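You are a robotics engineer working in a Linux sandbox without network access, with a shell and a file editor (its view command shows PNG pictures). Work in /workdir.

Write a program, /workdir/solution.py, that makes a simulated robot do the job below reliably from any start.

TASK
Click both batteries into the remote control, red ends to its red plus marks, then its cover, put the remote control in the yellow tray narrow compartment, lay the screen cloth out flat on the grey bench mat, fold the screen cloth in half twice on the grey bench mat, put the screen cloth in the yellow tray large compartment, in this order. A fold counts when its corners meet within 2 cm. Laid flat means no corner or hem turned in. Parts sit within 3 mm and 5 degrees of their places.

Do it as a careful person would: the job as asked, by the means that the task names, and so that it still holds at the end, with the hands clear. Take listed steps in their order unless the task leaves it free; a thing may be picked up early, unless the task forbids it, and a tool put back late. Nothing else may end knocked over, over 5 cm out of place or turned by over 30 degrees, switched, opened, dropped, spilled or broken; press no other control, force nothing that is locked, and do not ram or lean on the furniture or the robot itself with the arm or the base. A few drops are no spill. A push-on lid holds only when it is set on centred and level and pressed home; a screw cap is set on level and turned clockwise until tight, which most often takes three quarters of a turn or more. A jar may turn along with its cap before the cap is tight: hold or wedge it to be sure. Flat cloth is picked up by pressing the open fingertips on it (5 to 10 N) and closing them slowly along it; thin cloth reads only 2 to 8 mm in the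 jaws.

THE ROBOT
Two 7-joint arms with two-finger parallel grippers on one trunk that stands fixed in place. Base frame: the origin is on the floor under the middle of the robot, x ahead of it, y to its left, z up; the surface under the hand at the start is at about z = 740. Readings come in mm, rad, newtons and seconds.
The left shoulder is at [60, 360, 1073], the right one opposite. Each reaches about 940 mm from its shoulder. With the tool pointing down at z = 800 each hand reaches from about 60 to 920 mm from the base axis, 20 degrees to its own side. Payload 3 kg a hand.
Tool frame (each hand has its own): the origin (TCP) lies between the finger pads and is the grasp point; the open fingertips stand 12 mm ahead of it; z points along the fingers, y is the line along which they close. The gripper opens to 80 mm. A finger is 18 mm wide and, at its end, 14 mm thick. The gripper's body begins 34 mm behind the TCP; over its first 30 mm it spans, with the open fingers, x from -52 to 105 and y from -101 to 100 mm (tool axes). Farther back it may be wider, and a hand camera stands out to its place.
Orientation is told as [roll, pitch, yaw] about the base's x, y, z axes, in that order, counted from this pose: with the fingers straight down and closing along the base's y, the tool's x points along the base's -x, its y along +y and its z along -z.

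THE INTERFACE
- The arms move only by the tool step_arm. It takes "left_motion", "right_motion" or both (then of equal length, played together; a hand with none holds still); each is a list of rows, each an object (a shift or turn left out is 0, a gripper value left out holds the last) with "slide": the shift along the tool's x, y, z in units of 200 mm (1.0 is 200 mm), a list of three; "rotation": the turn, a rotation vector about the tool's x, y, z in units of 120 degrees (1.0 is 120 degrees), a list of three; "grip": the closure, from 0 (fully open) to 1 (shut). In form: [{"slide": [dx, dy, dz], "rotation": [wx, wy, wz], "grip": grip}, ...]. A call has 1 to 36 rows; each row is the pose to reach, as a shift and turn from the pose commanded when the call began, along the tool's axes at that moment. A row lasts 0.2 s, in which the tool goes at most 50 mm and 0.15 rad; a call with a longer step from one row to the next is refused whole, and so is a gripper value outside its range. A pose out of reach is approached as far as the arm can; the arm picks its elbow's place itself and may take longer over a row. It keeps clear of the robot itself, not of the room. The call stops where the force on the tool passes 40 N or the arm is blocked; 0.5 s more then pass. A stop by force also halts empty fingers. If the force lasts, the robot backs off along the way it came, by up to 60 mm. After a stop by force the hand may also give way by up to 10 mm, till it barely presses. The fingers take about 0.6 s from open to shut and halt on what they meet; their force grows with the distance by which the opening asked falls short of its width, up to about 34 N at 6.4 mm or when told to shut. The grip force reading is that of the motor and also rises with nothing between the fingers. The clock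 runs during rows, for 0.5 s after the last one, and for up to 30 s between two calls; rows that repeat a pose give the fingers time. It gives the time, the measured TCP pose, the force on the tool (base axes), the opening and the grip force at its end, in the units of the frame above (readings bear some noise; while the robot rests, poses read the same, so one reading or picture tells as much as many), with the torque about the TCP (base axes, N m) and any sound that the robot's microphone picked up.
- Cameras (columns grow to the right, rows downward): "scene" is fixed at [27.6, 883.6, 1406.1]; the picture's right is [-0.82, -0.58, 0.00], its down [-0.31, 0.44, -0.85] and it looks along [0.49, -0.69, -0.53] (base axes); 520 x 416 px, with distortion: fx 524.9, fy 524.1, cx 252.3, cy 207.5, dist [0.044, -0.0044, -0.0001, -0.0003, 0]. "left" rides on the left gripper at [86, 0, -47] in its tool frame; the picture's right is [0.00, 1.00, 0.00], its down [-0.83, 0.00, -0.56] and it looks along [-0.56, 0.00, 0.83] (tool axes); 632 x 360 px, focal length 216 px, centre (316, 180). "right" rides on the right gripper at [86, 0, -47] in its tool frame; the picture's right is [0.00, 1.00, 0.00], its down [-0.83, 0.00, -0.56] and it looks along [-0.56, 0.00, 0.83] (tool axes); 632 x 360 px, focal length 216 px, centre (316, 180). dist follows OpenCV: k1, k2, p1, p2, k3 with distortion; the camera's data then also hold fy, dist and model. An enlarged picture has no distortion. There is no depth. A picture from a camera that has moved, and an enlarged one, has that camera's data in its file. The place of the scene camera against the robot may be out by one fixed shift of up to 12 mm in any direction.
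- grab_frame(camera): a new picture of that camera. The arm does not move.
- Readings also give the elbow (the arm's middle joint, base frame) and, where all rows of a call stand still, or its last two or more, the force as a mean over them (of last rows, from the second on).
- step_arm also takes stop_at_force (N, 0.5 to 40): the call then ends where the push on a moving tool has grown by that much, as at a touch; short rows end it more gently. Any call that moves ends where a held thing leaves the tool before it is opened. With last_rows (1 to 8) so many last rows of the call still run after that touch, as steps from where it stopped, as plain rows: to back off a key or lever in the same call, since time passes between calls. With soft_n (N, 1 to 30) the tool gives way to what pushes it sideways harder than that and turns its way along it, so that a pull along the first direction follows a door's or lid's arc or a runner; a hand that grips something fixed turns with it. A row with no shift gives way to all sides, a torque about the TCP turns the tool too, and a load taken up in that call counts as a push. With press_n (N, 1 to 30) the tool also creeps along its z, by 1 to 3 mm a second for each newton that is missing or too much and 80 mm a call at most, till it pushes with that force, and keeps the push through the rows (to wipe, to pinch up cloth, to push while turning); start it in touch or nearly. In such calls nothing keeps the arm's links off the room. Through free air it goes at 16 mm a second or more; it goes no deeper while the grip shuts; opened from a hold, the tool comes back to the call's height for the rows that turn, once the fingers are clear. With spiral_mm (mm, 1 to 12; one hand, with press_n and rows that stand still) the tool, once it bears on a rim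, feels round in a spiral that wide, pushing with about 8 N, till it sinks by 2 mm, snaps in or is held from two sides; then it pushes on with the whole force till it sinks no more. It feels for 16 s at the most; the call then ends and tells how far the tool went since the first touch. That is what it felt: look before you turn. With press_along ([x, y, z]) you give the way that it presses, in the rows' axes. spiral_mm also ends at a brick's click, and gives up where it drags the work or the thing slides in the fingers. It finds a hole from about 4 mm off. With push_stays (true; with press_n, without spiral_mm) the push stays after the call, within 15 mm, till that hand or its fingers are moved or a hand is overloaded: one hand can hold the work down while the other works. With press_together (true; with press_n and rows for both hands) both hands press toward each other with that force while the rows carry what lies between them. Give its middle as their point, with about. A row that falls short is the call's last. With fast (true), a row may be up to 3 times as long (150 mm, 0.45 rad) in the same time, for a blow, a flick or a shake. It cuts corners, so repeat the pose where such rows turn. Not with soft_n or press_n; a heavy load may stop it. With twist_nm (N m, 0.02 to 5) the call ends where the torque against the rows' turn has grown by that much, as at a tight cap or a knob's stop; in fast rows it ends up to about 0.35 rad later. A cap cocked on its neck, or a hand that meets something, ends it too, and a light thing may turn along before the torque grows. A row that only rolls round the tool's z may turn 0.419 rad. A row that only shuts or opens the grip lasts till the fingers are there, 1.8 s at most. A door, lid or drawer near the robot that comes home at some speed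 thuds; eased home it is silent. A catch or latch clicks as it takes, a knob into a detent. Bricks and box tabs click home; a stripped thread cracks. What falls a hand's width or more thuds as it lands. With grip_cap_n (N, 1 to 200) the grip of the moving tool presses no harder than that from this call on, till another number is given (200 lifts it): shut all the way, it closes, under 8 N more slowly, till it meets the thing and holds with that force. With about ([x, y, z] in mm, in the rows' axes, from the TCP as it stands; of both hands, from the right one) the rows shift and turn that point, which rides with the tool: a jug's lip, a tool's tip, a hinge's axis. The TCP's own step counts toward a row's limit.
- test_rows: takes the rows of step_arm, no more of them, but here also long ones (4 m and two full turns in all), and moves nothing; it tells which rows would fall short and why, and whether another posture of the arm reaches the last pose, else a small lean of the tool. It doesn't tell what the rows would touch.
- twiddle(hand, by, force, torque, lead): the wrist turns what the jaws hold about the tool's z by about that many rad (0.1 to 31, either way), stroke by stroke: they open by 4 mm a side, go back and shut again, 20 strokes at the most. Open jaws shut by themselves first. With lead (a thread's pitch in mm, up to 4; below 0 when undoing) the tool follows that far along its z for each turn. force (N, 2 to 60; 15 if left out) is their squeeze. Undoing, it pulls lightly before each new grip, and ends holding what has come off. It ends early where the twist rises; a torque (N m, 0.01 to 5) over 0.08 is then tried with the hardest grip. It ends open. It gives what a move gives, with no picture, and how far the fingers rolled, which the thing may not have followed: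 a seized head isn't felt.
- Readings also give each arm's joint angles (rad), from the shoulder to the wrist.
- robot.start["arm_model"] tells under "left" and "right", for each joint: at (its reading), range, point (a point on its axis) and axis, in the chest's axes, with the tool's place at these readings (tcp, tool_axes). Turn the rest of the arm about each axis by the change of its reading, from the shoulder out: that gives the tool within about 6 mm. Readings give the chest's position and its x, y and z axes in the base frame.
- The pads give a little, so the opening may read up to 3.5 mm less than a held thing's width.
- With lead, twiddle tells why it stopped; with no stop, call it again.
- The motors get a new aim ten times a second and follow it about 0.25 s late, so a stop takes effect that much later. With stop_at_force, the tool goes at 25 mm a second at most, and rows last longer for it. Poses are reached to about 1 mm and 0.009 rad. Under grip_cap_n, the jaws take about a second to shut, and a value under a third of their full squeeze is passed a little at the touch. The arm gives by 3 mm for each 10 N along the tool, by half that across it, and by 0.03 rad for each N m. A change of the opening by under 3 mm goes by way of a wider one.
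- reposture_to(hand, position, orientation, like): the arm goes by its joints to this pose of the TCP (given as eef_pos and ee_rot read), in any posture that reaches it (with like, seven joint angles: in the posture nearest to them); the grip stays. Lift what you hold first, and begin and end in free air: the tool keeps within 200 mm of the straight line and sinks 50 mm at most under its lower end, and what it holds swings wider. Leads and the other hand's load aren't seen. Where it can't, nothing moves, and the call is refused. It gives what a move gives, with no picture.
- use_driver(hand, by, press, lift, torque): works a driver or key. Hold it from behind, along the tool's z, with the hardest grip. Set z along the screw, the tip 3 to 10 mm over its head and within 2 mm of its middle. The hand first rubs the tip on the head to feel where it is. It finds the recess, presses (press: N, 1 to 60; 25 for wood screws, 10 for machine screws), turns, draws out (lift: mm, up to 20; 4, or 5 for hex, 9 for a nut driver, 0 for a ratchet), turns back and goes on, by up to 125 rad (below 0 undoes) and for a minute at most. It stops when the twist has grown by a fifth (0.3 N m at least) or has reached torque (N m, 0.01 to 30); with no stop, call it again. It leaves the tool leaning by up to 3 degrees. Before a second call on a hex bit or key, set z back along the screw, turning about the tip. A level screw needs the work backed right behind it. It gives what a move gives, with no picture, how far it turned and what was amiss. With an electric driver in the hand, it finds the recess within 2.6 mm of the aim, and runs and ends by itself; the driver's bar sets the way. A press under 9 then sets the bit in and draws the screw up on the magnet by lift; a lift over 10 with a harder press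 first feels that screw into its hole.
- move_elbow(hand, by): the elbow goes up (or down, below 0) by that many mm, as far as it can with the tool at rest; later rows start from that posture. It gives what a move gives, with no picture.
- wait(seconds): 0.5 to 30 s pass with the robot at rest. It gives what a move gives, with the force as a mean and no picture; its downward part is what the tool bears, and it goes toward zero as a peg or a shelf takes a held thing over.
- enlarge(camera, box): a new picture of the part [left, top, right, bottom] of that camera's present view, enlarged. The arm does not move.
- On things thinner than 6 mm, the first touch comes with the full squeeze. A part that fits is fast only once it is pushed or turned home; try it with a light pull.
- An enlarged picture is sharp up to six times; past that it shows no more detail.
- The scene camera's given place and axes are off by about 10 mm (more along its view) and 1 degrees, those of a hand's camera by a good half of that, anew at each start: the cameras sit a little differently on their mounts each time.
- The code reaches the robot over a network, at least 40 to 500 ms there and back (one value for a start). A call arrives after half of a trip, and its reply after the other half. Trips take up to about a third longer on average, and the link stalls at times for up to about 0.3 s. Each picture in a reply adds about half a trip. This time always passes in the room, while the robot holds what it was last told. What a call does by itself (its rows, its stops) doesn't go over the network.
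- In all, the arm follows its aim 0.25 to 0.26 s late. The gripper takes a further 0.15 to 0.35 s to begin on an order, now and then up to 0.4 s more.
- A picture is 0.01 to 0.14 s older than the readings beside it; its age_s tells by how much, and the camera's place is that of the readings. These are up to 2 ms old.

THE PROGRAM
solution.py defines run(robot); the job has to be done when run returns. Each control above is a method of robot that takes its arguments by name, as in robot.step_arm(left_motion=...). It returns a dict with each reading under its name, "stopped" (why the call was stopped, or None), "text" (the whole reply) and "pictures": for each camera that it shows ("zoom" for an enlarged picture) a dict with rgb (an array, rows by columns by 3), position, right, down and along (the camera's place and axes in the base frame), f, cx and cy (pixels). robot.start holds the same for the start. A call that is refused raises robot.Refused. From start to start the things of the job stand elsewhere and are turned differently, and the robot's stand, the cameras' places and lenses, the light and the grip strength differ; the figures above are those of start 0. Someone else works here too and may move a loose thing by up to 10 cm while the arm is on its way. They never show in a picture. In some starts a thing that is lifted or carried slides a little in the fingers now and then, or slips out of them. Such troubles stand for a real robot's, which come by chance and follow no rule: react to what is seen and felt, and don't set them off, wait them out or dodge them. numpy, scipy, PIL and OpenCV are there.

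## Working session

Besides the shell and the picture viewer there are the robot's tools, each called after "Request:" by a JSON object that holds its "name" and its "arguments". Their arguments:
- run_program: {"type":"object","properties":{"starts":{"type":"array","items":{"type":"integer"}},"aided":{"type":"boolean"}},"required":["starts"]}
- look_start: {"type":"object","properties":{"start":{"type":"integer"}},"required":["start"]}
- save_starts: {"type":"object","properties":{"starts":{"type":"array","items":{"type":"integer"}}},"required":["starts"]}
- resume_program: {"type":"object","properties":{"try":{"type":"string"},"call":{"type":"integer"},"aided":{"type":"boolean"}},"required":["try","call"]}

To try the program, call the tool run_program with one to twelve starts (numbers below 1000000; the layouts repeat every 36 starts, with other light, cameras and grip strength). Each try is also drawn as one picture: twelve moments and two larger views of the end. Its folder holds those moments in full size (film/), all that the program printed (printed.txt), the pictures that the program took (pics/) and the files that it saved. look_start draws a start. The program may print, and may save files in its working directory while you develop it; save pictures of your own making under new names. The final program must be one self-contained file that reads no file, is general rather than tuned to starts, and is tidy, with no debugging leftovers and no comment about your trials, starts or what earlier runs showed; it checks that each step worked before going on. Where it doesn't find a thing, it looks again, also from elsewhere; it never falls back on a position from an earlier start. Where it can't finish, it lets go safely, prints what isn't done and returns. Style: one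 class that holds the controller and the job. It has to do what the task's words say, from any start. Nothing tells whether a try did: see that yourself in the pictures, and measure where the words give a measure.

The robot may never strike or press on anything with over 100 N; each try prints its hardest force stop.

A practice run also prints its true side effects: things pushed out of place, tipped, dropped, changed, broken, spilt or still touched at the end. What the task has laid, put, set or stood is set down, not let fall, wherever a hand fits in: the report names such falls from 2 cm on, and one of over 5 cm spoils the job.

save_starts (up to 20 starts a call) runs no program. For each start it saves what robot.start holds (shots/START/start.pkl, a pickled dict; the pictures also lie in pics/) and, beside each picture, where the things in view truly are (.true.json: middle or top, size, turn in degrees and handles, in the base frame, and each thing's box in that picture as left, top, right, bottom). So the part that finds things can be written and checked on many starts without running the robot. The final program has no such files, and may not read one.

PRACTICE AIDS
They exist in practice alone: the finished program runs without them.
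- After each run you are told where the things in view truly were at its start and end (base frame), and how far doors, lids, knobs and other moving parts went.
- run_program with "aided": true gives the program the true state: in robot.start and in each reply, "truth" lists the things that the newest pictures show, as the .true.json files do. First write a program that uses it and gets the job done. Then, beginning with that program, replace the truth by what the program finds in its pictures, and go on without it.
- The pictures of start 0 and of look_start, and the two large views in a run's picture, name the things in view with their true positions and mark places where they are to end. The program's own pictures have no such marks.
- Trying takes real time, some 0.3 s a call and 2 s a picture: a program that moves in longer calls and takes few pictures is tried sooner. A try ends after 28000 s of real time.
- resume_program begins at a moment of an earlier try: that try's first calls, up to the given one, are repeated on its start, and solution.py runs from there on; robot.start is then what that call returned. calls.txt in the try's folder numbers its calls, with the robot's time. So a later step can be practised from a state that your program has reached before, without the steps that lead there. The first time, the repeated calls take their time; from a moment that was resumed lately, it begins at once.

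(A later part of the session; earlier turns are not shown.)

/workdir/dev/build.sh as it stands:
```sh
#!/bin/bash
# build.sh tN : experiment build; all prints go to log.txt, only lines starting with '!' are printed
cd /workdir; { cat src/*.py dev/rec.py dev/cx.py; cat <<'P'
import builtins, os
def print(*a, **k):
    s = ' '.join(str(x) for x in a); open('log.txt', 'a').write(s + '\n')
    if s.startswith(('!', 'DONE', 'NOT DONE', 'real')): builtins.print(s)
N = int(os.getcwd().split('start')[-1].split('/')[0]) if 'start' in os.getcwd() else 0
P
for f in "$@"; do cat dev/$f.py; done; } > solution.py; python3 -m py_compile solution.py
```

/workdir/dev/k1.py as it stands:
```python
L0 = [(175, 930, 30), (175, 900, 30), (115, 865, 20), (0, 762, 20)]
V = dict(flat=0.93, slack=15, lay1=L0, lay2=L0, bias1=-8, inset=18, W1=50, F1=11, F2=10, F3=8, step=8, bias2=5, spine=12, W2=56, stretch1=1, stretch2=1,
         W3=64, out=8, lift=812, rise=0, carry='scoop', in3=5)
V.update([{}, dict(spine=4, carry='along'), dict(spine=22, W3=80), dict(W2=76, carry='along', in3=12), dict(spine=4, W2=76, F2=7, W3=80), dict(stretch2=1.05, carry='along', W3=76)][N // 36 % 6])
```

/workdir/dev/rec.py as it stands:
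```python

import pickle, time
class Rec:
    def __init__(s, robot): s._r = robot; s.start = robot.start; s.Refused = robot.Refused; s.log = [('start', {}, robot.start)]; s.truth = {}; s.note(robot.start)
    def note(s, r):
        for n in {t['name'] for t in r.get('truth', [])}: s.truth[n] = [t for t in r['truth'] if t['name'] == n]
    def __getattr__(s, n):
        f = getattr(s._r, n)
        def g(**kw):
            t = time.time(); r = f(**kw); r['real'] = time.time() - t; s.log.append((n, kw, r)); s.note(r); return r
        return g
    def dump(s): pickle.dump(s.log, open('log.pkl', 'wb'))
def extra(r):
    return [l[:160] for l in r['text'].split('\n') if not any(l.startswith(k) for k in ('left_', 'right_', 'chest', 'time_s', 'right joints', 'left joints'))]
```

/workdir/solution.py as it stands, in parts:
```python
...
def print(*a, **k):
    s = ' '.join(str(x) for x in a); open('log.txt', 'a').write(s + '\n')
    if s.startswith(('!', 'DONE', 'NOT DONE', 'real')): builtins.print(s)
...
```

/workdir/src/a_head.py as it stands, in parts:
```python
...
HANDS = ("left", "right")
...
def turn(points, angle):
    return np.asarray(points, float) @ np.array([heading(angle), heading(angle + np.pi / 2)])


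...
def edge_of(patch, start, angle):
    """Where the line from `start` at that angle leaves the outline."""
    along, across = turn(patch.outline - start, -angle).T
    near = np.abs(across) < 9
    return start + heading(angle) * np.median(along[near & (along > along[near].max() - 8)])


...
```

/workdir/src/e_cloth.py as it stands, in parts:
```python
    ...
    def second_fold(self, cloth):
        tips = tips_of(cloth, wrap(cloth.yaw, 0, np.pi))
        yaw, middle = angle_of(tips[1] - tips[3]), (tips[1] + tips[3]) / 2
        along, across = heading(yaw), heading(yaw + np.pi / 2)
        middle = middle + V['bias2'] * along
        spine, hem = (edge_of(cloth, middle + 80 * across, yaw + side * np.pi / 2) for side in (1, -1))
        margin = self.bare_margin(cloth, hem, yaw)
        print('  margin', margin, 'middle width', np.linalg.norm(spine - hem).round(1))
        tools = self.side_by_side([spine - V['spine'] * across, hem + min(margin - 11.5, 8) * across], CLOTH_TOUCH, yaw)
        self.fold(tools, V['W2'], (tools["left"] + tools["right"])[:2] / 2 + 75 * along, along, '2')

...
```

```bash
cd /workdir && python3 - <<'E'
import re
s=open('dev/rec.py').read()
s=s.replace("s.log.append((n, kw, r)); s.note(r); return r","""s.log.append((n, kw, r)); s.note(r)
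            if 'limit at 40' in r.get('text', ''): print('  HARD', len(s.log) - 1, {k: (len(v) if isinstance(v, list) else v) for k, v in kw.items()}, [s.log[-2][2].get(h + k) for h in HANDS for k in ('_eef_pos', '_wrist_force', '_opening')], r['text'].replace('\\n', ' | '))
            return r""")
open('dev/rec.py','w').write(s)
s=open('src/e_cloth.py').read()
s=s.replace("""        middle = middle + V['bias2'] * along
        spine, hem = (edge_of(cloth, middle + 80 * across, yaw + side * np.pi / 2) for side in (1, -1))
""","""        spine = edge_of(cloth, (tips[0] + tips[2]) / 2 + V['bias2'] * along - 40 * across, yaw + np.pi / 2)
        hem = edge_of(cloth, middle + V['biash'] * along + 40 * across, yaw - np.pi / 2)
        print('  skew', ((spine - hem) @ along).round(1), turn(tips - middle, -yaw).round().tolist(), turn(np.array(self.robot.truth['screen cloth'][0]['own_corners'])[:, :2] - middle, -yaw).round().tolist())
""")
open('src/e_cloth.py','w').write(s)
open('dev/k1.py','w').write("""L0 = [(175, 930, 30), (175, 900, 30), (115, 865, 20), (0, 762, 20)]
V = dict(flat=0.93, slack=15, lay1=L0, lay2=L0, bias1=0, inset=18, W1=50, F1=10, F2=7, F3=8, step=8, bias2=0, biash=2, spine=12, W2=50, stretch1=1, stretch2=1,
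         W3=64, out=8, lift=812, rise=0, carry='scoop', in3=5)
V.update([dict(W2=56, F2=6), dict(spine=4), dict(spine=4, W2=78, W3=80), dict(spine=0), dict(spine=8, F2=10, W3=80), dict(spine=20)][N // 36 % 6])
""")
E
dev/build.sh k1 kk
```

```text
(no output)
```

Request:
{"name": "run_program", "arguments": {"starts": [870,899,916,903,963,953,996,983,1014,1027,1079,1069], "aided": true}}

```text
start 870: the program ran to its end; ended at 255 s after 131 calls; force stops 0; side effects: none; picture: runs/052_start870/film.png
truly, at the start (base frame, mm): remote control middle [396.0, -265.0, 761.0], turned 91.0 degrees; battery middle [460.0, -205.0, 755.0], turned 91.0 degrees; battery middle [496.0, -204.0, 755.0], turned -89.0 degrees; battery cover middle [478.0, -315.0, 757.0], turned 85.0 degrees; yellow tray narrow compartment top [565.0, 399.0, 744.0], turned -105.0 degrees; screen cloth middle [483.0, 176.0, 753.0], its own corners [[363.0, 74.0, 741.0], [574.0, 70.0, 741.0], [595.0, 266.0, 743.0], [377.0, 276.0, 742.0]], 43% lying open; grey bench mat top [480.0, 160.0, 740.0], turned 0.0 degrees; yellow tray large compartment top [417.0, 439.0, 744.0], turned -105.0 degrees; red loom middle [570.0, -386.0, 743.0]; yellow loom middle [670.0, -386.0, 743.0]; yellow tray middle [460.0, 428.0, 752.0], turned -105.0 degrees; remote board middle [438.0, -265.0, 745.0], turned 1.0 degrees; red plug middle [593.0, -468.0, 745.0], turned -95.0 degrees; yellow plug middle [647.0, -468.0, 745.0], turned -76.0 degrees; red plug middle [547.0, -468.0, 745.0], turned -85.0 degrees; yellow plug middle [693.0, -468.0, 745.0], turned -109.0 degrees
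truly, at the end (base frame, mm): remote control middle [396.0, -265.0, 761.0], turned 91.0 degrees; battery middle [460.0, -205.0, 755.0], turned 91.0 degrees; battery middle [496.0, -204.0, 755.0], turned -89.0 degrees; battery cover middle [478.0, -315.0, 757.0], turned 85.0 degrees; yellow tray narrow compartment top [565.0, 399.0, 744.0], turned -105.0 degrees; screen cloth middle [414.0, 437.0, 750.0], its own corners [[510.0, 374.0, 745.0], [467.0, 364.0, 745.0], [466.0, 348.0, 745.0], [478.0, 343.0, 745.0]], 28% lying open; grey bench mat top [480.0, 160.0, 740.0], turned 0.0 degrees; yellow tray large compartment top [417.0, 439.0, 744.0], turned -105.0 degrees; yellow tray middle [460.0, 428.0, 752.0], turned -105.0 degrees; red plug middle [547.0, -468.0, 745.0], turned -85.0 degrees; pilot bulb middle [550.0, 660.0, 765.0], turned -90.0 degrees; red loom middle [570.0, -386.0, 743.0]; control knob middle [595.0, 660.0, 756.0], turned -40.0 degrees; remote board middle [438.0, -265.0, 745.0], turned 1.0 degrees; red plug middle [593.0, -468.0, 745.0], turned -95.0 degrees; fuse cap middle [647.0, 670.0, 761.0], turned -90.0 degrees
! strip bottom-top near (6 11) far (3 -4) size [316. 156.]
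! quarter (18 16) (6 12) (3 -1) max 25 size [164. 163.]
! tray (-15 41) (-31 40) (-35 28) max 51 size [174. 166.]
DONE [-6. -6.] 637

start 899: the program ran to its end; ended at 199 s after 125 calls; force stops 0; side effects: none; picture: runs/052_start899/film.png
truly, at the start (base frame, mm): remote control middle [456.0, -308.0, 761.0], turned -165.0 degrees; battery middle [381.0, -260.0, 755.0], turned -165.0 degrees; battery middle [372.0, -225.0, 755.0], turned 15.0 degrees; battery cover middle [483.0, -216.0, 757.0], turned -171.0 degrees; yellow tray narrow compartment top [591.0, 453.0, 744.0], turned -87.0 degrees; screen cloth middle [539.0, 72.0, 753.0], its own corners [[446.0, -55.0, 741.0], [652.0, -11.0, 741.0], [627.0, 186.0, 744.0], [413.0, 145.0, 742.0]], 43% lying open; grey bench mat top [480.0, 111.0, 740.0], turned 0.0 degrees; yellow tray large compartment top [438.0, 446.0, 744.0], turned -87.0 degrees; red loom middle [570.0, -436.0, 743.0]; remote board middle [445.0, -267.0, 745.0], turned 105.0 degrees; yellow loom middle [670.0, -436.0, 743.0]; red plug middle [547.0, -518.0, 745.0], turned -85.0 degrees; yellow tray middle [482.0, 448.0, 752.0], turned -87.0 degrees; red plug middle [593.0, -518.0, 745.0], turned -95.0 degrees; yellow plug middle [647.0, -518.0, 745.0], turned -76.0 degrees; yellow plug middle [693.0, -518.0, 745.0], turned -109.0 degrees
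truly, at the end (base frame, mm): remote control middle [456.0, -308.0, 761.0], turned -165.0 degrees; battery middle [381.0, -260.0, 755.0], turned -165.0 degrees; battery middle [372.0, -225.0, 755.0], turned 15.0 degrees; battery cover middle [483.0, -216.0, 757.0], turned -171.0 degrees; yellow tray narrow compartment top [591.0, 453.0, 744.0], turned -87.0 degrees; screen cloth middle [443.0, 452.0, 750.0], its own corners [[539.0, 405.0, 745.0], [522.0, 372.0, 745.0], [509.0, 358.0, 748.0], [531.0, 410.0, 745.0]], 29% lying open; grey bench mat top [480.0, 111.0, 740.0], turned 0.0 degrees; yellow tray large compartment top [438.0, 446.0, 744.0], turned -87.0 degrees; yellow tray middle [482.0, 448.0, 752.0], turned -87.0 degrees; pilot bulb middle [550.0, 610.0, 765.0], turned -90.0 degrees; control knob middle [595.0, 610.0, 756.0], turned -40.0 degrees; fuse cap middle [647.0, 620.0, 761.0], turned -90.0 degrees; screening can middle [700.0, 607.0, 778.0], turned -90.0 degrees; control knob middle [597.0, 655.0, 756.0], turned -125.0 degrees; fittings board middle [625.0, 655.0, 750.0], turned -90.0 degrees; smoothing capacitor middle [647.0, 685.0, 778.0], turned -90.0 degrees
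! strip bottom-top near (14 6) far (13 8) size [320. 156.]
! quarter (19 2) (0 16) (22 -2) max 28 size [164. 162.]
! tray (-31 20) (-44 35) (6 7) max 56 size [183. 169.]
DONE [ 1. -3.] 483

start 916: the program ran to its end; ended at 248 s after 135 calls; force stops 0; side effects: none; picture: runs/052_start916/film.png
truly, at the start (base frame, mm): remote control middle [453.0, -298.0, 761.0], turned -89.0 degrees; battery middle [389.0, -359.0, 755.0], turned -89.0 degrees; battery middle [353.0, -360.0, 755.0], turned 91.0 degrees; battery cover middle [370.0, -249.0, 757.0], turned -95.0 degrees; yellow tray narrow compartment top [642.0, 380.0, 744.0], turned -102.0 degrees; screen cloth middle [537.0, 122.0, 753.0], its own corners [[411.0, 29.0, 741.0], [620.0, 9.0, 741.0], [655.0, 204.0, 743.0], [439.0, 229.0, 742.0]], 43% lying open; grey bench mat top [480.0, 111.0, 740.0], turned 0.0 degrees; yellow tray large compartment top [492.0, 413.0, 744.0], turned -102.0 degrees; red loom middle [570.0, -436.0, 743.0]; yellow loom middle [670.0, -436.0, 743.0]; red plug middle [593.0, -518.0, 745.0], turned -95.0 degrees; red plug middle [547.0, -518.0, 745.0], turned -85.0 degrees; yellow plug middle [647.0, -518.0, 745.0], turned -76.0 degrees; remote board middle [411.0, -299.0, 745.0], turned -179.0 degrees; yellow plug middle [693.0, -518.0, 745.0], turned -109.0 degrees
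truly, at the end (base frame, mm): remote control middle [453.0, -298.0, 761.0], turned -89.0 degrees; battery middle [389.0, -359.0, 755.0], turned -89.0 degrees; battery middle [353.0, -360.0, 755.0], turned 91.0 degrees; battery cover middle [370.0, -249.0, 757.0], turned -95.0 degrees; yellow tray narrow compartment top [642.0, 380.0, 744.0], turned -102.0 degrees; screen cloth middle [489.0, 410.0, 749.0], its own corners [[554.0, 319.0, 750.0], [543.0, 318.0, 745.0], [537.0, 316.0, 747.0], [537.0, 317.0, 748.0]], 27% lying open; grey bench mat top [480.0, 111.0, 740.0], turned 0.0 degrees; yellow tray large compartment top [492.0, 413.0, 744.0], turned -102.0 degrees; yellow tray middle [536.0, 403.0, 752.0], turned -102.0 degrees; pilot bulb middle [550.0, 610.0, 765.0], turned -90.0 degrees; control knob middle [595.0, 610.0, 756.0], turned -40.0 degrees; screening can middle [700.0, 607.0, 778.0], turned -90.0 degrees; fuse cap middle [647.0, 620.0, 761.0], turned -90.0 degrees; remote board middle [411.0, -299.0, 745.0], turned -179.0 degrees; red loom middle [570.0, -436.0, 743.0]; red plug middle [547.0, -518.0, 745.0], turned -85.0 degrees
! strip bottom-top near (6 8) far (4 0) size [316. 156.]
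! quarter (18 9) (9 12) (5 6) max 20 size [162. 161.]
! tray (-3 11) (-7 16) (-6 16) max 17 size [167. 161.]
DONE [-6. -4.] 629

start 903: the program ran to its end; ended at 277 s after 159 calls; force stops 4, the hardest at 40 N; side effects: none; picture: runs/052_start903/film.png
truly, at the start (base frame, mm): remote control middle [483.0, -230.0, 761.0], turned -173.0 degrees; battery middle [416.0, -173.0, 755.0], turned -173.0 degrees; battery middle [412.0, -137.0, 755.0], turned 7.0 degrees; battery cover middle [523.0, -142.0, 757.0], turned -179.0 degrees; yellow tray narrow compartment top [622.0, 398.0, 744.0], turned -90.0 degrees; screen cloth middle [527.0, 87.0, 753.0], its own corners [[438.0, -42.0, 741.0], [642.0, 8.0, 741.0], [612.0, 203.0, 744.0], [399.0, 156.0, 742.0]], 43% lying open; grey bench mat top [480.0, 111.0, 740.0], turned 0.0 degrees; yellow tray large compartment top [468.0, 398.0, 744.0], turned -90.0 degrees; remote board middle [478.0, -188.0, 745.0], turned 97.0 degrees; red loom middle [570.0, -436.0, 743.0]; yellow loom middle [670.0, -436.0, 743.0]; red plug middle [593.0, -518.0, 745.0], turned -95.0 degrees; red plug middle [547.0, -518.0, 745.0], turned -85.0 degrees; yellow plug middle [647.0, -518.0, 745.0], turned -76.0 degrees; yellow plug middle [693.0, -518.0, 745.0], turned -109.0 degrees; yellow tray middle [513.0, 398.0, 752.0], turned -90.0 degrees
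truly, at the end (base frame, mm): remote control middle [483.0, -230.0, 761.0], turned -173.0 degrees; battery middle [416.0, -173.0, 755.0], turned -173.0 degrees; battery middle [412.0, -137.0, 755.0], turned 7.0 degrees; battery cover middle [523.0, -142.0, 757.0], turned -179.0 degrees; yellow tray narrow compartment top [622.0, 398.0, 744.0], turned -90.0 degrees; screen cloth middle [470.0, 302.0, 750.0], its own corners [[541.0, 142.0, 742.0], [551.0, 448.0, 745.0], [522.0, 457.0, 746.0], [540.0, 148.0, 741.0]], 47% lying open; grey bench mat top [480.0, 111.0, 740.0], turned 0.0 degrees; yellow tray large compartment top [468.0, 398.0, 744.0], turned -90.0 degrees; red loom middle [570.0, -436.0, 743.0]; red plug middle [547.0, -518.0, 745.0], turned -85.0 degrees; red plug middle [593.0, -518.0, 745.0], turned -95.0 degrees; yellow tray middle [513.0, 398.0, 752.0], turned -90.0 degrees; yellow plug middle [647.0, -518.0, 745.0], turned -76.0 degrees; yellow loom middle [670.0, -436.0, 743.0]; remote board middle [478.0, -188.0, 745.0], turned 97.0 degrees; yellow plug middle [693.0, -518.0, 745.0], turned -109.0 degrees
! strip bottom-top near (21 4) far (17 26) size [322. 157.]
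! quarter (316 -16) (334 7) (15 -7) max 334 size [312. 157.]
! tray (306 3) (314 32) (6 1) max 316 size [304. 155.]
DONE [  1. -96.] 607

start 963: the program ran to its end; ended at 212 s after 137 calls; force stops 0; side effects: none; picture: runs/052_start963/film.png
truly, at the start (base frame, mm): remote control middle [380.0, -349.0, 761.0], turned 174.0 degrees; battery middle [327.0, -279.0, 755.0], turned 174.0 degrees; battery middle [331.0, -243.0, 755.0], turned -6.0 degrees; battery cover middle [439.0, -273.0, 757.0], turned 168.0 degrees; yellow tray narrow compartment top [678.0, 380.0, 744.0], turned -88.0 degrees; screen cloth middle [538.0, 107.0, 753.0], its own corners [[428.0, -6.0, 741.0], [638.0, 8.0, 741.0], [641.0, 206.0, 744.0], [423.0, 196.0, 742.0]], 42% lying open; grey bench mat top [480.0, 111.0, 740.0], turned 0.0 degrees; yellow tray large compartment top [524.0, 375.0, 744.0], turned -88.0 degrees; remote board middle [384.0, -308.0, 745.0], turned 84.0 degrees; red loom middle [570.0, -436.0, 743.0]; red plug middle [547.0, -518.0, 745.0], turned -85.0 degrees; red plug middle [593.0, -518.0, 745.0], turned -95.0 degrees; yellow loom middle [670.0, -436.0, 743.0]; yellow plug middle [647.0, -518.0, 745.0], turned -76.0 degrees; yellow plug middle [693.0, -518.0, 745.0], turned -109.0 degrees
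truly, at the end (base frame, mm): remote control middle [380.0, -349.0, 761.0], turned 174.0 degrees; battery middle [327.0, -279.0, 755.0], turned 174.0 degrees; battery middle [331.0, -243.0, 755.0], turned -6.0 degrees; battery cover middle [439.0, -273.0, 757.0], turned 168.0 degrees; yellow tray narrow compartment top [678.0, 380.0, 744.0], turned -88.0 degrees; screen cloth middle [526.0, 384.0, 752.0], its own corners [[601.0, 289.0, 745.0], [601.0, 318.0, 745.0], [599.0, 322.0, 747.0], [606.0, 317.0, 747.0]], 25% lying open; grey bench mat top [480.0, 111.0, 740.0], turned 0.0 degrees; yellow tray large compartment top [524.0, 375.0, 744.0], turned -88.0 degrees; yellow tray middle [569.0, 376.0, 752.0], turned -88.0 degrees; screening can middle [700.0, 607.0, 778.0], turned -90.0 degrees; control knob middle [595.0, 610.0, 756.0], turned -40.0 degrees; pilot bulb middle [550.0, 610.0, 765.0], turned -90.0 degrees; fuse cap middle [647.0, 620.0, 761.0], turned -90.0 degrees; remote board middle [384.0, -308.0, 745.0], turned 84.0 degrees; red loom middle [570.0, -436.0, 743.0]; red plug middle [547.0, -518.0, 745.0], turned -85.0 degrees
! strip bottom-top near (7 11) far (6 4) size [320. 157.]
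! quarter (34 8) (34 8) (27 -7) max 35 size [163. 162.]
! tray (29 0) (33 2) (28 -5) max 33 size [160. 165.]
DONE [-2.  4.] 496

start 953: the program ran to its end; ended at 192 s after 123 calls; force stops 0; side effects: none; picture: runs/052_start953/film.png
truly, at the start (base frame, mm): remote control middle [503.0, -124.0, 761.0], turned 12.0 degrees; battery middle [576.0, -175.0, 755.0], turned 12.0 degrees; battery middle [583.0, -210.0, 755.0], turned -168.0 degrees; battery cover middle [471.0, -214.0, 757.0], turned 6.0 degrees; yellow tray narrow compartment top [573.0, 455.0, 744.0], turned -108.0 degrees; screen cloth middle [520.0, 158.0, 753.0], its own corners [[434.0, 27.0, 741.0], [637.0, 82.0, 741.0], [602.0, 276.0, 744.0], [390.0, 224.0, 742.0]], 43% lying open; grey bench mat top [480.0, 210.0, 740.0], turned 0.0 degrees; yellow tray large compartment top [427.0, 501.0, 744.0], turned -108.0 degrees; remote board middle [512.0, -165.0, 745.0], turned -78.0 degrees; yellow loom middle [670.0, -336.0, 743.0]; red loom middle [570.0, -336.0, 743.0]; yellow plug middle [647.0, -418.0, 745.0], turned -76.0 degrees; red plug middle [593.0, -418.0, 745.0], turned -95.0 degrees; yellow plug middle [693.0, -418.0, 745.0], turned -109.0 degrees; red plug middle [547.0, -418.0, 745.0], turned -85.0 degrees; yellow tray middle [469.0, 488.0, 752.0], turned -108.0 degrees
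truly, at the end (base frame, mm): remote control middle [491.0, -151.0, 761.0], turned 11.0 degrees; battery middle [576.0, -175.0, 755.0], turned 12.0 degrees; battery middle [583.0, -210.0, 755.0], turned -168.0 degrees; battery cover middle [471.0, -214.0, 757.0], turned 6.0 degrees; yellow tray narrow compartment top [573.0, 455.0, 744.0], turned -108.0 degrees; screen cloth middle [435.0, 508.0, 752.0], its own corners [[477.0, 399.0, 745.0], [486.0, 420.0, 745.0], [481.0, 423.0, 747.0], [488.0, 417.0, 749.0]], 26% lying open; grey bench mat top [480.0, 210.0, 740.0], turned 0.0 degrees; yellow tray large compartment top [427.0, 501.0, 744.0], turned -108.0 degrees; yellow tray middle [469.0, 488.0, 752.0], turned -108.0 degrees; pilot bulb middle [550.0, 710.0, 765.0], turned -90.0 degrees; red plug middle [547.0, -418.0, 745.0], turned -85.0 degrees; control knob middle [595.0, 710.0, 756.0], turned -40.0 degrees; red plug middle [593.0, -418.0, 745.0], turned -95.0 degrees; red loom middle [570.0, -336.0, 743.0]; fuse cap middle [647.0, 720.0, 761.0], turned -90.0 degrees; screening can middle [700.0, 707.0, 778.0], turned -90.0 degrees
! strip bottom-top near (5 9) far (6 3) size [320. 157.]
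! quarter (39 -9) (37 -7) (31 -15) max 40 size [166. 162.]
! tray (23 -2) (24 4) (21 -5) max 24 size [168. 166.]
DONE [2. 6.] 475

start 996: the program ran to its end; ended at 203 s after 128 calls; force stops 0; side effects: none; picture: runs/052_start996/film.png
truly, at the start (base frame, mm): remote control middle [476.0, -255.0, 761.0], turned -164.0 degrees; battery middle [400.0, -210.0, 755.0], turned -164.0 degrees; battery middle [390.0, -175.0, 755.0], turned 16.0 degrees; battery cover middle [501.0, -162.0, 757.0], turned -170.0 degrees; yellow tray narrow compartment top [651.0, 422.0, 744.0], turned -82.0 degrees; screen cloth middle [471.0, 96.0, 753.0], its own corners [[372.0, -26.0, 741.0], [580.0, 7.0, 741.0], [565.0, 205.0, 743.0], [349.0, 175.0, 742.0]], 43% lying open; grey bench mat top [480.0, 111.0, 740.0], turned 0.0 degrees; yellow tray large compartment top [499.0, 400.0, 744.0], turned -82.0 degrees; red loom middle [570.0, -436.0, 743.0]; red plug middle [547.0, -518.0, 745.0], turned -85.0 degrees; red plug middle [593.0, -518.0, 745.0], turned -95.0 degrees; yellow loom middle [670.0, -436.0, 743.0]; remote board middle [464.0, -215.0, 745.0], turned 106.0 degrees; yellow plug middle [647.0, -518.0, 745.0], turned -76.0 degrees; yellow plug middle [693.0, -518.0, 745.0], turned -109.0 degrees; yellow tray middle [544.0, 406.0, 752.0], turned -82.0 degrees
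truly, at the end (base frame, mm): remote control middle [476.0, -255.0, 761.0], turned -164.0 degrees; battery middle [400.0, -210.0, 755.0], turned -164.0 degrees; battery middle [390.0, -175.0, 755.0], turned 16.0 degrees; battery cover middle [501.0, -162.0, 757.0], turned -170.0 degrees; yellow tray narrow compartment top [651.0, 422.0, 744.0], turned -82.0 degrees; screen cloth middle [500.0, 406.0, 751.0], its own corners [[590.0, 333.0, 747.0], [582.0, 355.0, 745.0], [574.0, 337.0, 745.0], [584.0, 333.0, 745.0]], 26% lying open; grey bench mat top [480.0, 111.0, 740.0], turned 0.0 degrees; yellow tray large compartment top [499.0, 400.0, 744.0], turned -82.0 degrees; yellow tray middle [544.0, 406.0, 752.0], turned -82.0 degrees; pilot bulb middle [550.0, 610.0, 765.0], turned -90.0 degrees; control knob middle [595.0, 610.0, 756.0], turned -40.0 degrees; screening can middle [700.0, 607.0, 778.0], turned -90.0 degrees; fuse cap middle [647.0, 620.0, 761.0], turned -90.0 degrees; control knob middle [597.0, 655.0, 756.0], turned -125.0 degrees; screening can middle [700.0, 655.0, 778.0], turned -90.0 degrees; red loom middle [570.0, -436.0, 743.0]
! strip bottom-top near (4 10) far (2 0) size [316. 156.]
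! quarter (25 10) (8 14) (4 5) max 27 size [159. 162.]
! tray (23 6) (6 15) (1 6) max 23 size [167. 162.]
DONE [-2.  6.] 472

start 983: the program ran to its end; ended at 207 s after 125 calls; force stops 0; side effects: none; picture: runs/052_start983/film.png
truly, at the start (base frame, mm): remote control middle [374.0, -143.0, 761.0], turned -8.0 degrees; battery middle [425.0, -215.0, 755.0], turned -8.0 degrees; battery middle [420.0, -250.0, 755.0], turned 172.0 degrees; battery cover middle [313.0, -217.0, 757.0], turned -14.0 degrees; yellow tray narrow compartment top [600.0, 436.0, 744.0], turned -86.0 degrees; screen cloth middle [495.0, 66.0, 753.0], its own corners [[377.0, -38.0, 741.0], [588.0, -39.0, 741.0], [605.0, 158.0, 744.0], [387.0, 164.0, 742.0]], 43% lying open; grey bench mat top [480.0, 111.0, 740.0], turned 0.0 degrees; yellow tray large compartment top [447.0, 425.0, 744.0], turned -86.0 degrees; red loom middle [570.0, -436.0, 743.0]; yellow loom middle [670.0, -436.0, 743.0]; red plug middle [593.0, -518.0, 745.0], turned -95.0 degrees; red plug middle [547.0, -518.0, 745.0], turned -85.0 degrees; yellow plug middle [647.0, -518.0, 745.0], turned -76.0 degrees; yellow plug middle [693.0, -518.0, 745.0], turned -109.0 degrees; yellow tray middle [491.0, 428.0, 752.0], turned -86.0 degrees; remote board middle [368.0, -184.0, 745.0], turned -98.0 degrees
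truly, at the end (base frame, mm): remote control middle [374.0, -143.0, 761.0], turned -8.0 degrees; battery middle [425.0, -215.0, 755.0], turned -8.0 degrees; battery middle [420.0, -250.0, 755.0], turned 172.0 degrees; battery cover middle [313.0, -217.0, 757.0], turned -14.0 degrees; screen cloth middle [443.0, 431.0, 750.0], its own corners [[510.0, 354.0, 750.0], [518.0, 349.0, 745.0], [514.0, 347.0, 747.0], [499.0, 348.0, 748.0]], 26% lying open; yellow tray large compartment top [447.0, 425.0, 744.0], turned -86.0 degrees; yellow tray middle [491.0, 428.0, 752.0], turned -86.0 degrees; pilot bulb middle [550.0, 610.0, 765.0], turned -90.0 degrees; fittings board middle [625.0, 655.0, 750.0], turned -90.0 degrees; red loom middle [570.0, -436.0, 743.0]; red plug middle [547.0, -518.0, 745.0], turned -85.0 degrees; red plug middle [593.0, -518.0, 745.0], turned -95.0 degrees; yellow plug middle [647.0, -518.0, 745.0], turned -76.0 degrees; yellow loom middle [670.0, -436.0, 743.0]; remote board middle [368.0, -184.0, 745.0], turned -98.0 degrees; yellow plug middle [693.0, -518.0, 745.0], turned -109.0 degrees
! strip bottom-top near (7 8) far (5 0) size [320. 157.]
! quarter (13 -10) (8 -7) (4 -2) max 17 size [162. 161.]
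! tray (-4 -8) (-7 -4) (-7 11) max 19 size [169. 161.]
DONE [-9.  5.] 472

start 1014: the program ran to its end; ended at 239 s after 139 calls; force stops 0; side effects: none; picture: runs/052_start1014/film.png
truly, at the start (base frame, mm): remote control middle [396.0, -265.0, 761.0], turned 91.0 degrees; battery middle [460.0, -205.0, 755.0], turned 91.0 degrees; battery middle [496.0, -204.0, 755.0], turned -89.0 degrees; battery cover middle [478.0, -315.0, 757.0], turned 85.0 degrees; yellow tray narrow compartment top [565.0, 399.0, 744.0], turned -105.0 degrees; screen cloth middle [483.0, 176.0, 753.0], its own corners [[363.0, 74.0, 741.0], [574.0, 70.0, 741.0], [595.0, 266.0, 743.0], [377.0, 276.0, 742.0]], 43% lying open; grey bench mat top [480.0, 160.0, 740.0], turned 0.0 degrees; yellow tray large compartment top [417.0, 439.0, 744.0], turned -105.0 degrees; red loom middle [570.0, -386.0, 743.0]; remote board middle [438.0, -265.0, 745.0], turned 1.0 degrees; yellow loom middle [670.0, -386.0, 743.0]; red plug middle [593.0, -468.0, 745.0], turned -95.0 degrees; red plug middle [547.0, -468.0, 745.0], turned -85.0 degrees; yellow plug middle [647.0, -468.0, 745.0], turned -76.0 degrees; yellow plug middle [693.0, -468.0, 745.0], turned -109.0 degrees
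truly, at the end (base frame, mm): remote control middle [396.0, -265.0, 761.0], turned 91.0 degrees; battery middle [460.0, -205.0, 755.0], turned 91.0 degrees; battery middle [496.0, -204.0, 755.0], turned -89.0 degrees; battery cover middle [478.0, -315.0, 757.0], turned 85.0 degrees; yellow tray narrow compartment top [565.0, 399.0, 744.0], turned -105.0 degrees; screen cloth middle [417.0, 435.0, 752.0], its own corners [[482.0, 342.0, 747.0], [466.0, 348.0, 745.0], [463.0, 348.0, 746.0], [471.0, 344.0, 746.0]], 24% lying open; grey bench mat top [480.0, 160.0, 740.0], turned 0.0 degrees; yellow tray large compartment top [417.0, 439.0, 744.0], turned -105.0 degrees; yellow tray middle [460.0, 428.0, 752.0], turned -105.0 degrees; red plug middle [547.0, -468.0, 745.0], turned -85.0 degrees; pilot bulb middle [550.0, 660.0, 765.0], turned -90.0 degrees; red loom middle [570.0, -386.0, 743.0]; control knob middle [595.0, 660.0, 756.0], turned -40.0 degrees; red plug middle [593.0, -468.0, 745.0], turned -95.0 degrees; remote board middle [438.0, -265.0, 745.0], turned 1.0 degrees; yellow plug middle [647.0, -468.0, 745.0], turned -76.0 degrees
! strip bottom-top near (5 10) far (4 2) size [319. 157.]
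! quarter (10 17) (4 15) (1 8) max 19 size [166. 160.]
! tray (2 17) (1 20) (-1 11) max 20 size [169. 148.]
DONE [-1. -6.] 564

start 1027: the program ran to its end; ended at 196 s after 123 calls; force stops 1, the hardest at 40 N; side effects: none; picture: runs/052_start1027/film.png
truly, at the start (base frame, mm): remote control middle [487.0, -283.0, 761.0], turned 162.0 degrees; battery middle [451.0, -203.0, 755.0], turned 162.0 degrees; battery middle [462.0, -169.0, 755.0], turned -18.0 degrees; battery cover middle [560.0, -221.0, 757.0], turned 156.0 degrees; yellow tray narrow compartment top [640.0, 424.0, 744.0], turned -73.0 degrees; screen cloth middle [456.0, 85.0, 753.0], its own corners [[388.0, -57.0, 741.0], [583.0, 24.0, 741.0], [522.0, 212.0, 743.0], [319.0, 133.0, 742.0]], 43% lying open; grey bench mat top [480.0, 111.0, 740.0], turned 0.0 degrees; yellow tray large compartment top [493.0, 378.0, 744.0], turned -73.0 degrees; remote board middle [500.0, -243.0, 745.0], turned 72.0 degrees; red loom middle [570.0, -436.0, 743.0]; yellow loom middle [670.0, -436.0, 743.0]; red plug middle [547.0, -518.0, 745.0], turned -85.0 degrees; red plug middle [593.0, -518.0, 745.0], turned -95.0 degrees; yellow plug middle [647.0, -518.0, 745.0], turned -76.0 degrees; yellow tray middle [536.0, 391.0, 752.0], turned -73.0 degrees; yellow plug middle [693.0, -518.0, 745.0], turned -109.0 degrees
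truly, at the end (base frame, mm): remote control middle [487.0, -283.0, 761.0], turned 162.0 degrees; battery middle [451.0, -203.0, 755.0], turned 162.0 degrees; battery middle [462.0, -169.0, 755.0], turned -18.0 degrees; battery cover middle [560.0, -221.0, 757.0], turned 156.0 degrees; screen cloth middle [491.0, 376.0, 752.0], its own corners [[590.0, 335.0, 746.0], [563.0, 291.0, 753.0], [571.0, 317.0, 748.0], [582.0, 338.0, 745.0]], 27% lying open; grey bench mat top [480.0, 111.0, 740.0], turned 0.0 degrees; yellow tray large compartment top [493.0, 378.0, 744.0], turned -73.0 degrees; yellow tray middle [536.0, 391.0, 752.0], turned -73.0 degrees; pilot bulb middle [550.0, 610.0, 765.0], turned -90.0 degrees; red loom middle [570.0, -436.0, 743.0]; red plug middle [547.0, -518.0, 745.0], turned -85.0 degrees; fittings board middle [625.0, 655.0, 750.0], turned -90.0 degrees; red plug middle [593.0, -518.0, 745.0], turned -95.0 degrees; remote board middle [500.0, -243.0, 745.0], turned 72.0 degrees; yellow plug middle [647.0, -518.0, 745.0], turned -76.0 degrees; yellow loom middle [670.0, -436.0, 743.0]
! strip bottom-top near (4 12) far (4 -4) size [319. 156.]
! quarter (7 16) (6 10) (28 -5) max 30 size [163. 154.]
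! tray (-41 31) (-16 21) (4 8) max 52 size [170. 163.]
DONE [-10. -11.] 457

start 1079: the program ran to its end; ended at 221 s after 149 calls; force stops 0; side effects: none; picture: runs/052_start1079/film.png
truly, at the start (base frame, mm): remote control middle [456.0, -308.0, 761.0], turned -165.0 degrees; battery middle [381.0, -260.0, 755.0], turned -165.0 degrees; battery middle [372.0, -225.0, 755.0], turned 15.0 degrees; battery cover middle [483.0, -216.0, 757.0], turned -171.0 degrees; yellow tray narrow compartment top [591.0, 453.0, 744.0], turned -87.0 degrees; screen cloth middle [539.0, 72.0, 753.0], its own corners [[446.0, -55.0, 741.0], [652.0, -11.0, 741.0], [627.0, 186.0, 744.0], [413.0, 145.0, 742.0]], 43% lying open; grey bench mat top [480.0, 111.0, 740.0], turned 0.0 degrees; yellow tray large compartment top [438.0, 446.0, 744.0], turned -87.0 degrees; remote board middle [445.0, -267.0, 745.0], turned 105.0 degrees; red loom middle [570.0, -436.0, 743.0]; red plug middle [547.0, -518.0, 745.0], turned -85.0 degrees; yellow loom middle [670.0, -436.0, 743.0]; red plug middle [593.0, -518.0, 745.0], turned -95.0 degrees; yellow plug middle [647.0, -518.0, 745.0], turned -76.0 degrees
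truly, at the end (base frame, mm): remote control middle [456.0, -308.0, 761.0], turned -165.0 degrees; battery middle [381.0, -260.0, 755.0], turned -165.0 degrees; battery middle [372.0, -225.0, 755.0], turned 15.0 degrees; battery cover middle [483.0, -216.0, 757.0], turned -171.0 degrees; screen cloth middle [421.0, 440.0, 754.0], its own corners [[439.0, 345.0, 751.0], [526.0, 415.0, 752.0], [391.0, 312.0, 767.0], [416.0, 339.0, 769.0]], 28% lying open; grey bench mat top [480.0, 111.0, 740.0], turned 0.0 degrees; yellow tray large compartment top [437.0, 446.0, 744.0], turned -87.0 degrees; yellow tray middle [482.0, 448.0, 752.0], turned -87.0 degrees; pilot bulb middle [550.0, 610.0, 765.0], turned -90.0 degrees; control knob middle [595.0, 610.0, 756.0], turned -40.0 degrees; fuse cap middle [647.0, 620.0, 761.0], turned -90.0 degrees; screening can middle [700.0, 607.0, 778.0], turned -90.0 degrees; control knob middle [597.0, 655.0, 756.0], turned -125.0 degrees; fittings board middle [625.0, 655.0, 750.0], turned -90.0 degrees; smoothing capacitor middle [647.0, 685.0, 778.0], turned -90.0 degrees; screening can middle [700.0, 655.0, 778.0], turned -90.0 degrees
! strip bottom-top near (15 5) far (14 16) size [321. 157.]
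! quarter (84 -65) (30 62) (-15 6) max 138 size [185. 168.]
! tray (78 -80) (-37 45) (-8 22) max 170 size [226. 179.]
DONE [-12. -29.] 477

start 1069: the program ran to its end; ended at 245 s after 130 calls; force stops 0; side effects: none; picture: runs/052_start1069/film.png
truly, at the start (base frame, mm): remote control middle [434.0, -270.0, 761.0], turned 153.0 degrees; battery middle [410.0, -185.0, 755.0], turned 153.0 degrees; battery middle [426.0, -153.0, 755.0], turned -27.0 degrees; battery cover middle [516.0, -219.0, 757.0], turned 147.0 degrees; yellow tray narrow compartment top [562.0, 429.0, 744.0], turned -83.0 degrees; screen cloth middle [503.0, 58.0, 753.0], its own corners [[430.0, -82.0, 741.0], [627.0, -7.0, 741.0], [572.0, 183.0, 744.0], [367.0, 110.0, 742.0]], 43% lying open; grey bench mat top [480.0, 111.0, 740.0], turned 0.0 degrees; yellow tray large compartment top [410.0, 409.0, 744.0], turned -83.0 degrees; red loom middle [570.0, -436.0, 743.0]; remote board middle [453.0, -232.0, 745.0], turned 63.0 degrees; red plug middle [547.0, -518.0, 745.0], turned -85.0 degrees; red plug middle [593.0, -518.0, 745.0], turned -95.0 degrees; yellow loom middle [670.0, -436.0, 743.0]; yellow plug middle [647.0, -518.0, 745.0], turned -76.0 degrees; yellow plug middle [693.0, -518.0, 745.0], turned -109.0 degrees; yellow tray middle [454.0, 415.0, 752.0], turned -83.0 degrees
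truly, at the end (base frame, mm): remote control middle [434.0, -270.0, 761.0], turned 153.0 degrees; battery middle [410.0, -185.0, 755.0], turned 153.0 degrees; battery middle [426.0, -153.0, 755.0], turned -27.0 degrees; battery cover middle [516.0, -219.0, 757.0], turned 147.0 degrees; yellow tray narrow compartment top [562.0, 429.0, 744.0], turned -83.0 degrees; screen cloth middle [412.0, 424.0, 752.0], its own corners [[515.0, 348.0, 745.0], [473.0, 352.0, 745.0], [467.0, 364.0, 747.0], [495.0, 347.0, 745.0]], 27% lying open; grey bench mat top [480.0, 111.0, 740.0], turned 0.0 degrees; yellow tray large compartment top [410.0, 409.0, 744.0], turned -83.0 degrees; yellow tray middle [454.0, 415.0, 752.0], turned -83.0 degrees; pilot bulb middle [550.0, 610.0, 765.0], turned -90.0 degrees; control knob middle [595.0, 610.0, 756.0], turned -40.0 degrees; fuse cap middle [647.0, 620.0, 761.0], turned -90.0 degrees; control knob middle [597.0, 655.0, 756.0], turned -125.0 degrees; red loom middle [570.0, -436.0, 743.0]; red plug middle [547.0, -518.0, 745.0], turned -85.0 degrees; screening can middle [700.0, 607.0, 778.0], turned -90.0 degrees
! strip bottom-top near (5 9) far (4 0) size [314. 154.]
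! quarter (32 31) (28 37) (5 17) max 46 size [165. 165.]
! tray (9 41) (22 46) (2 20) max 51 size [180. 161.]
DONE [-3.  8.] 608
```

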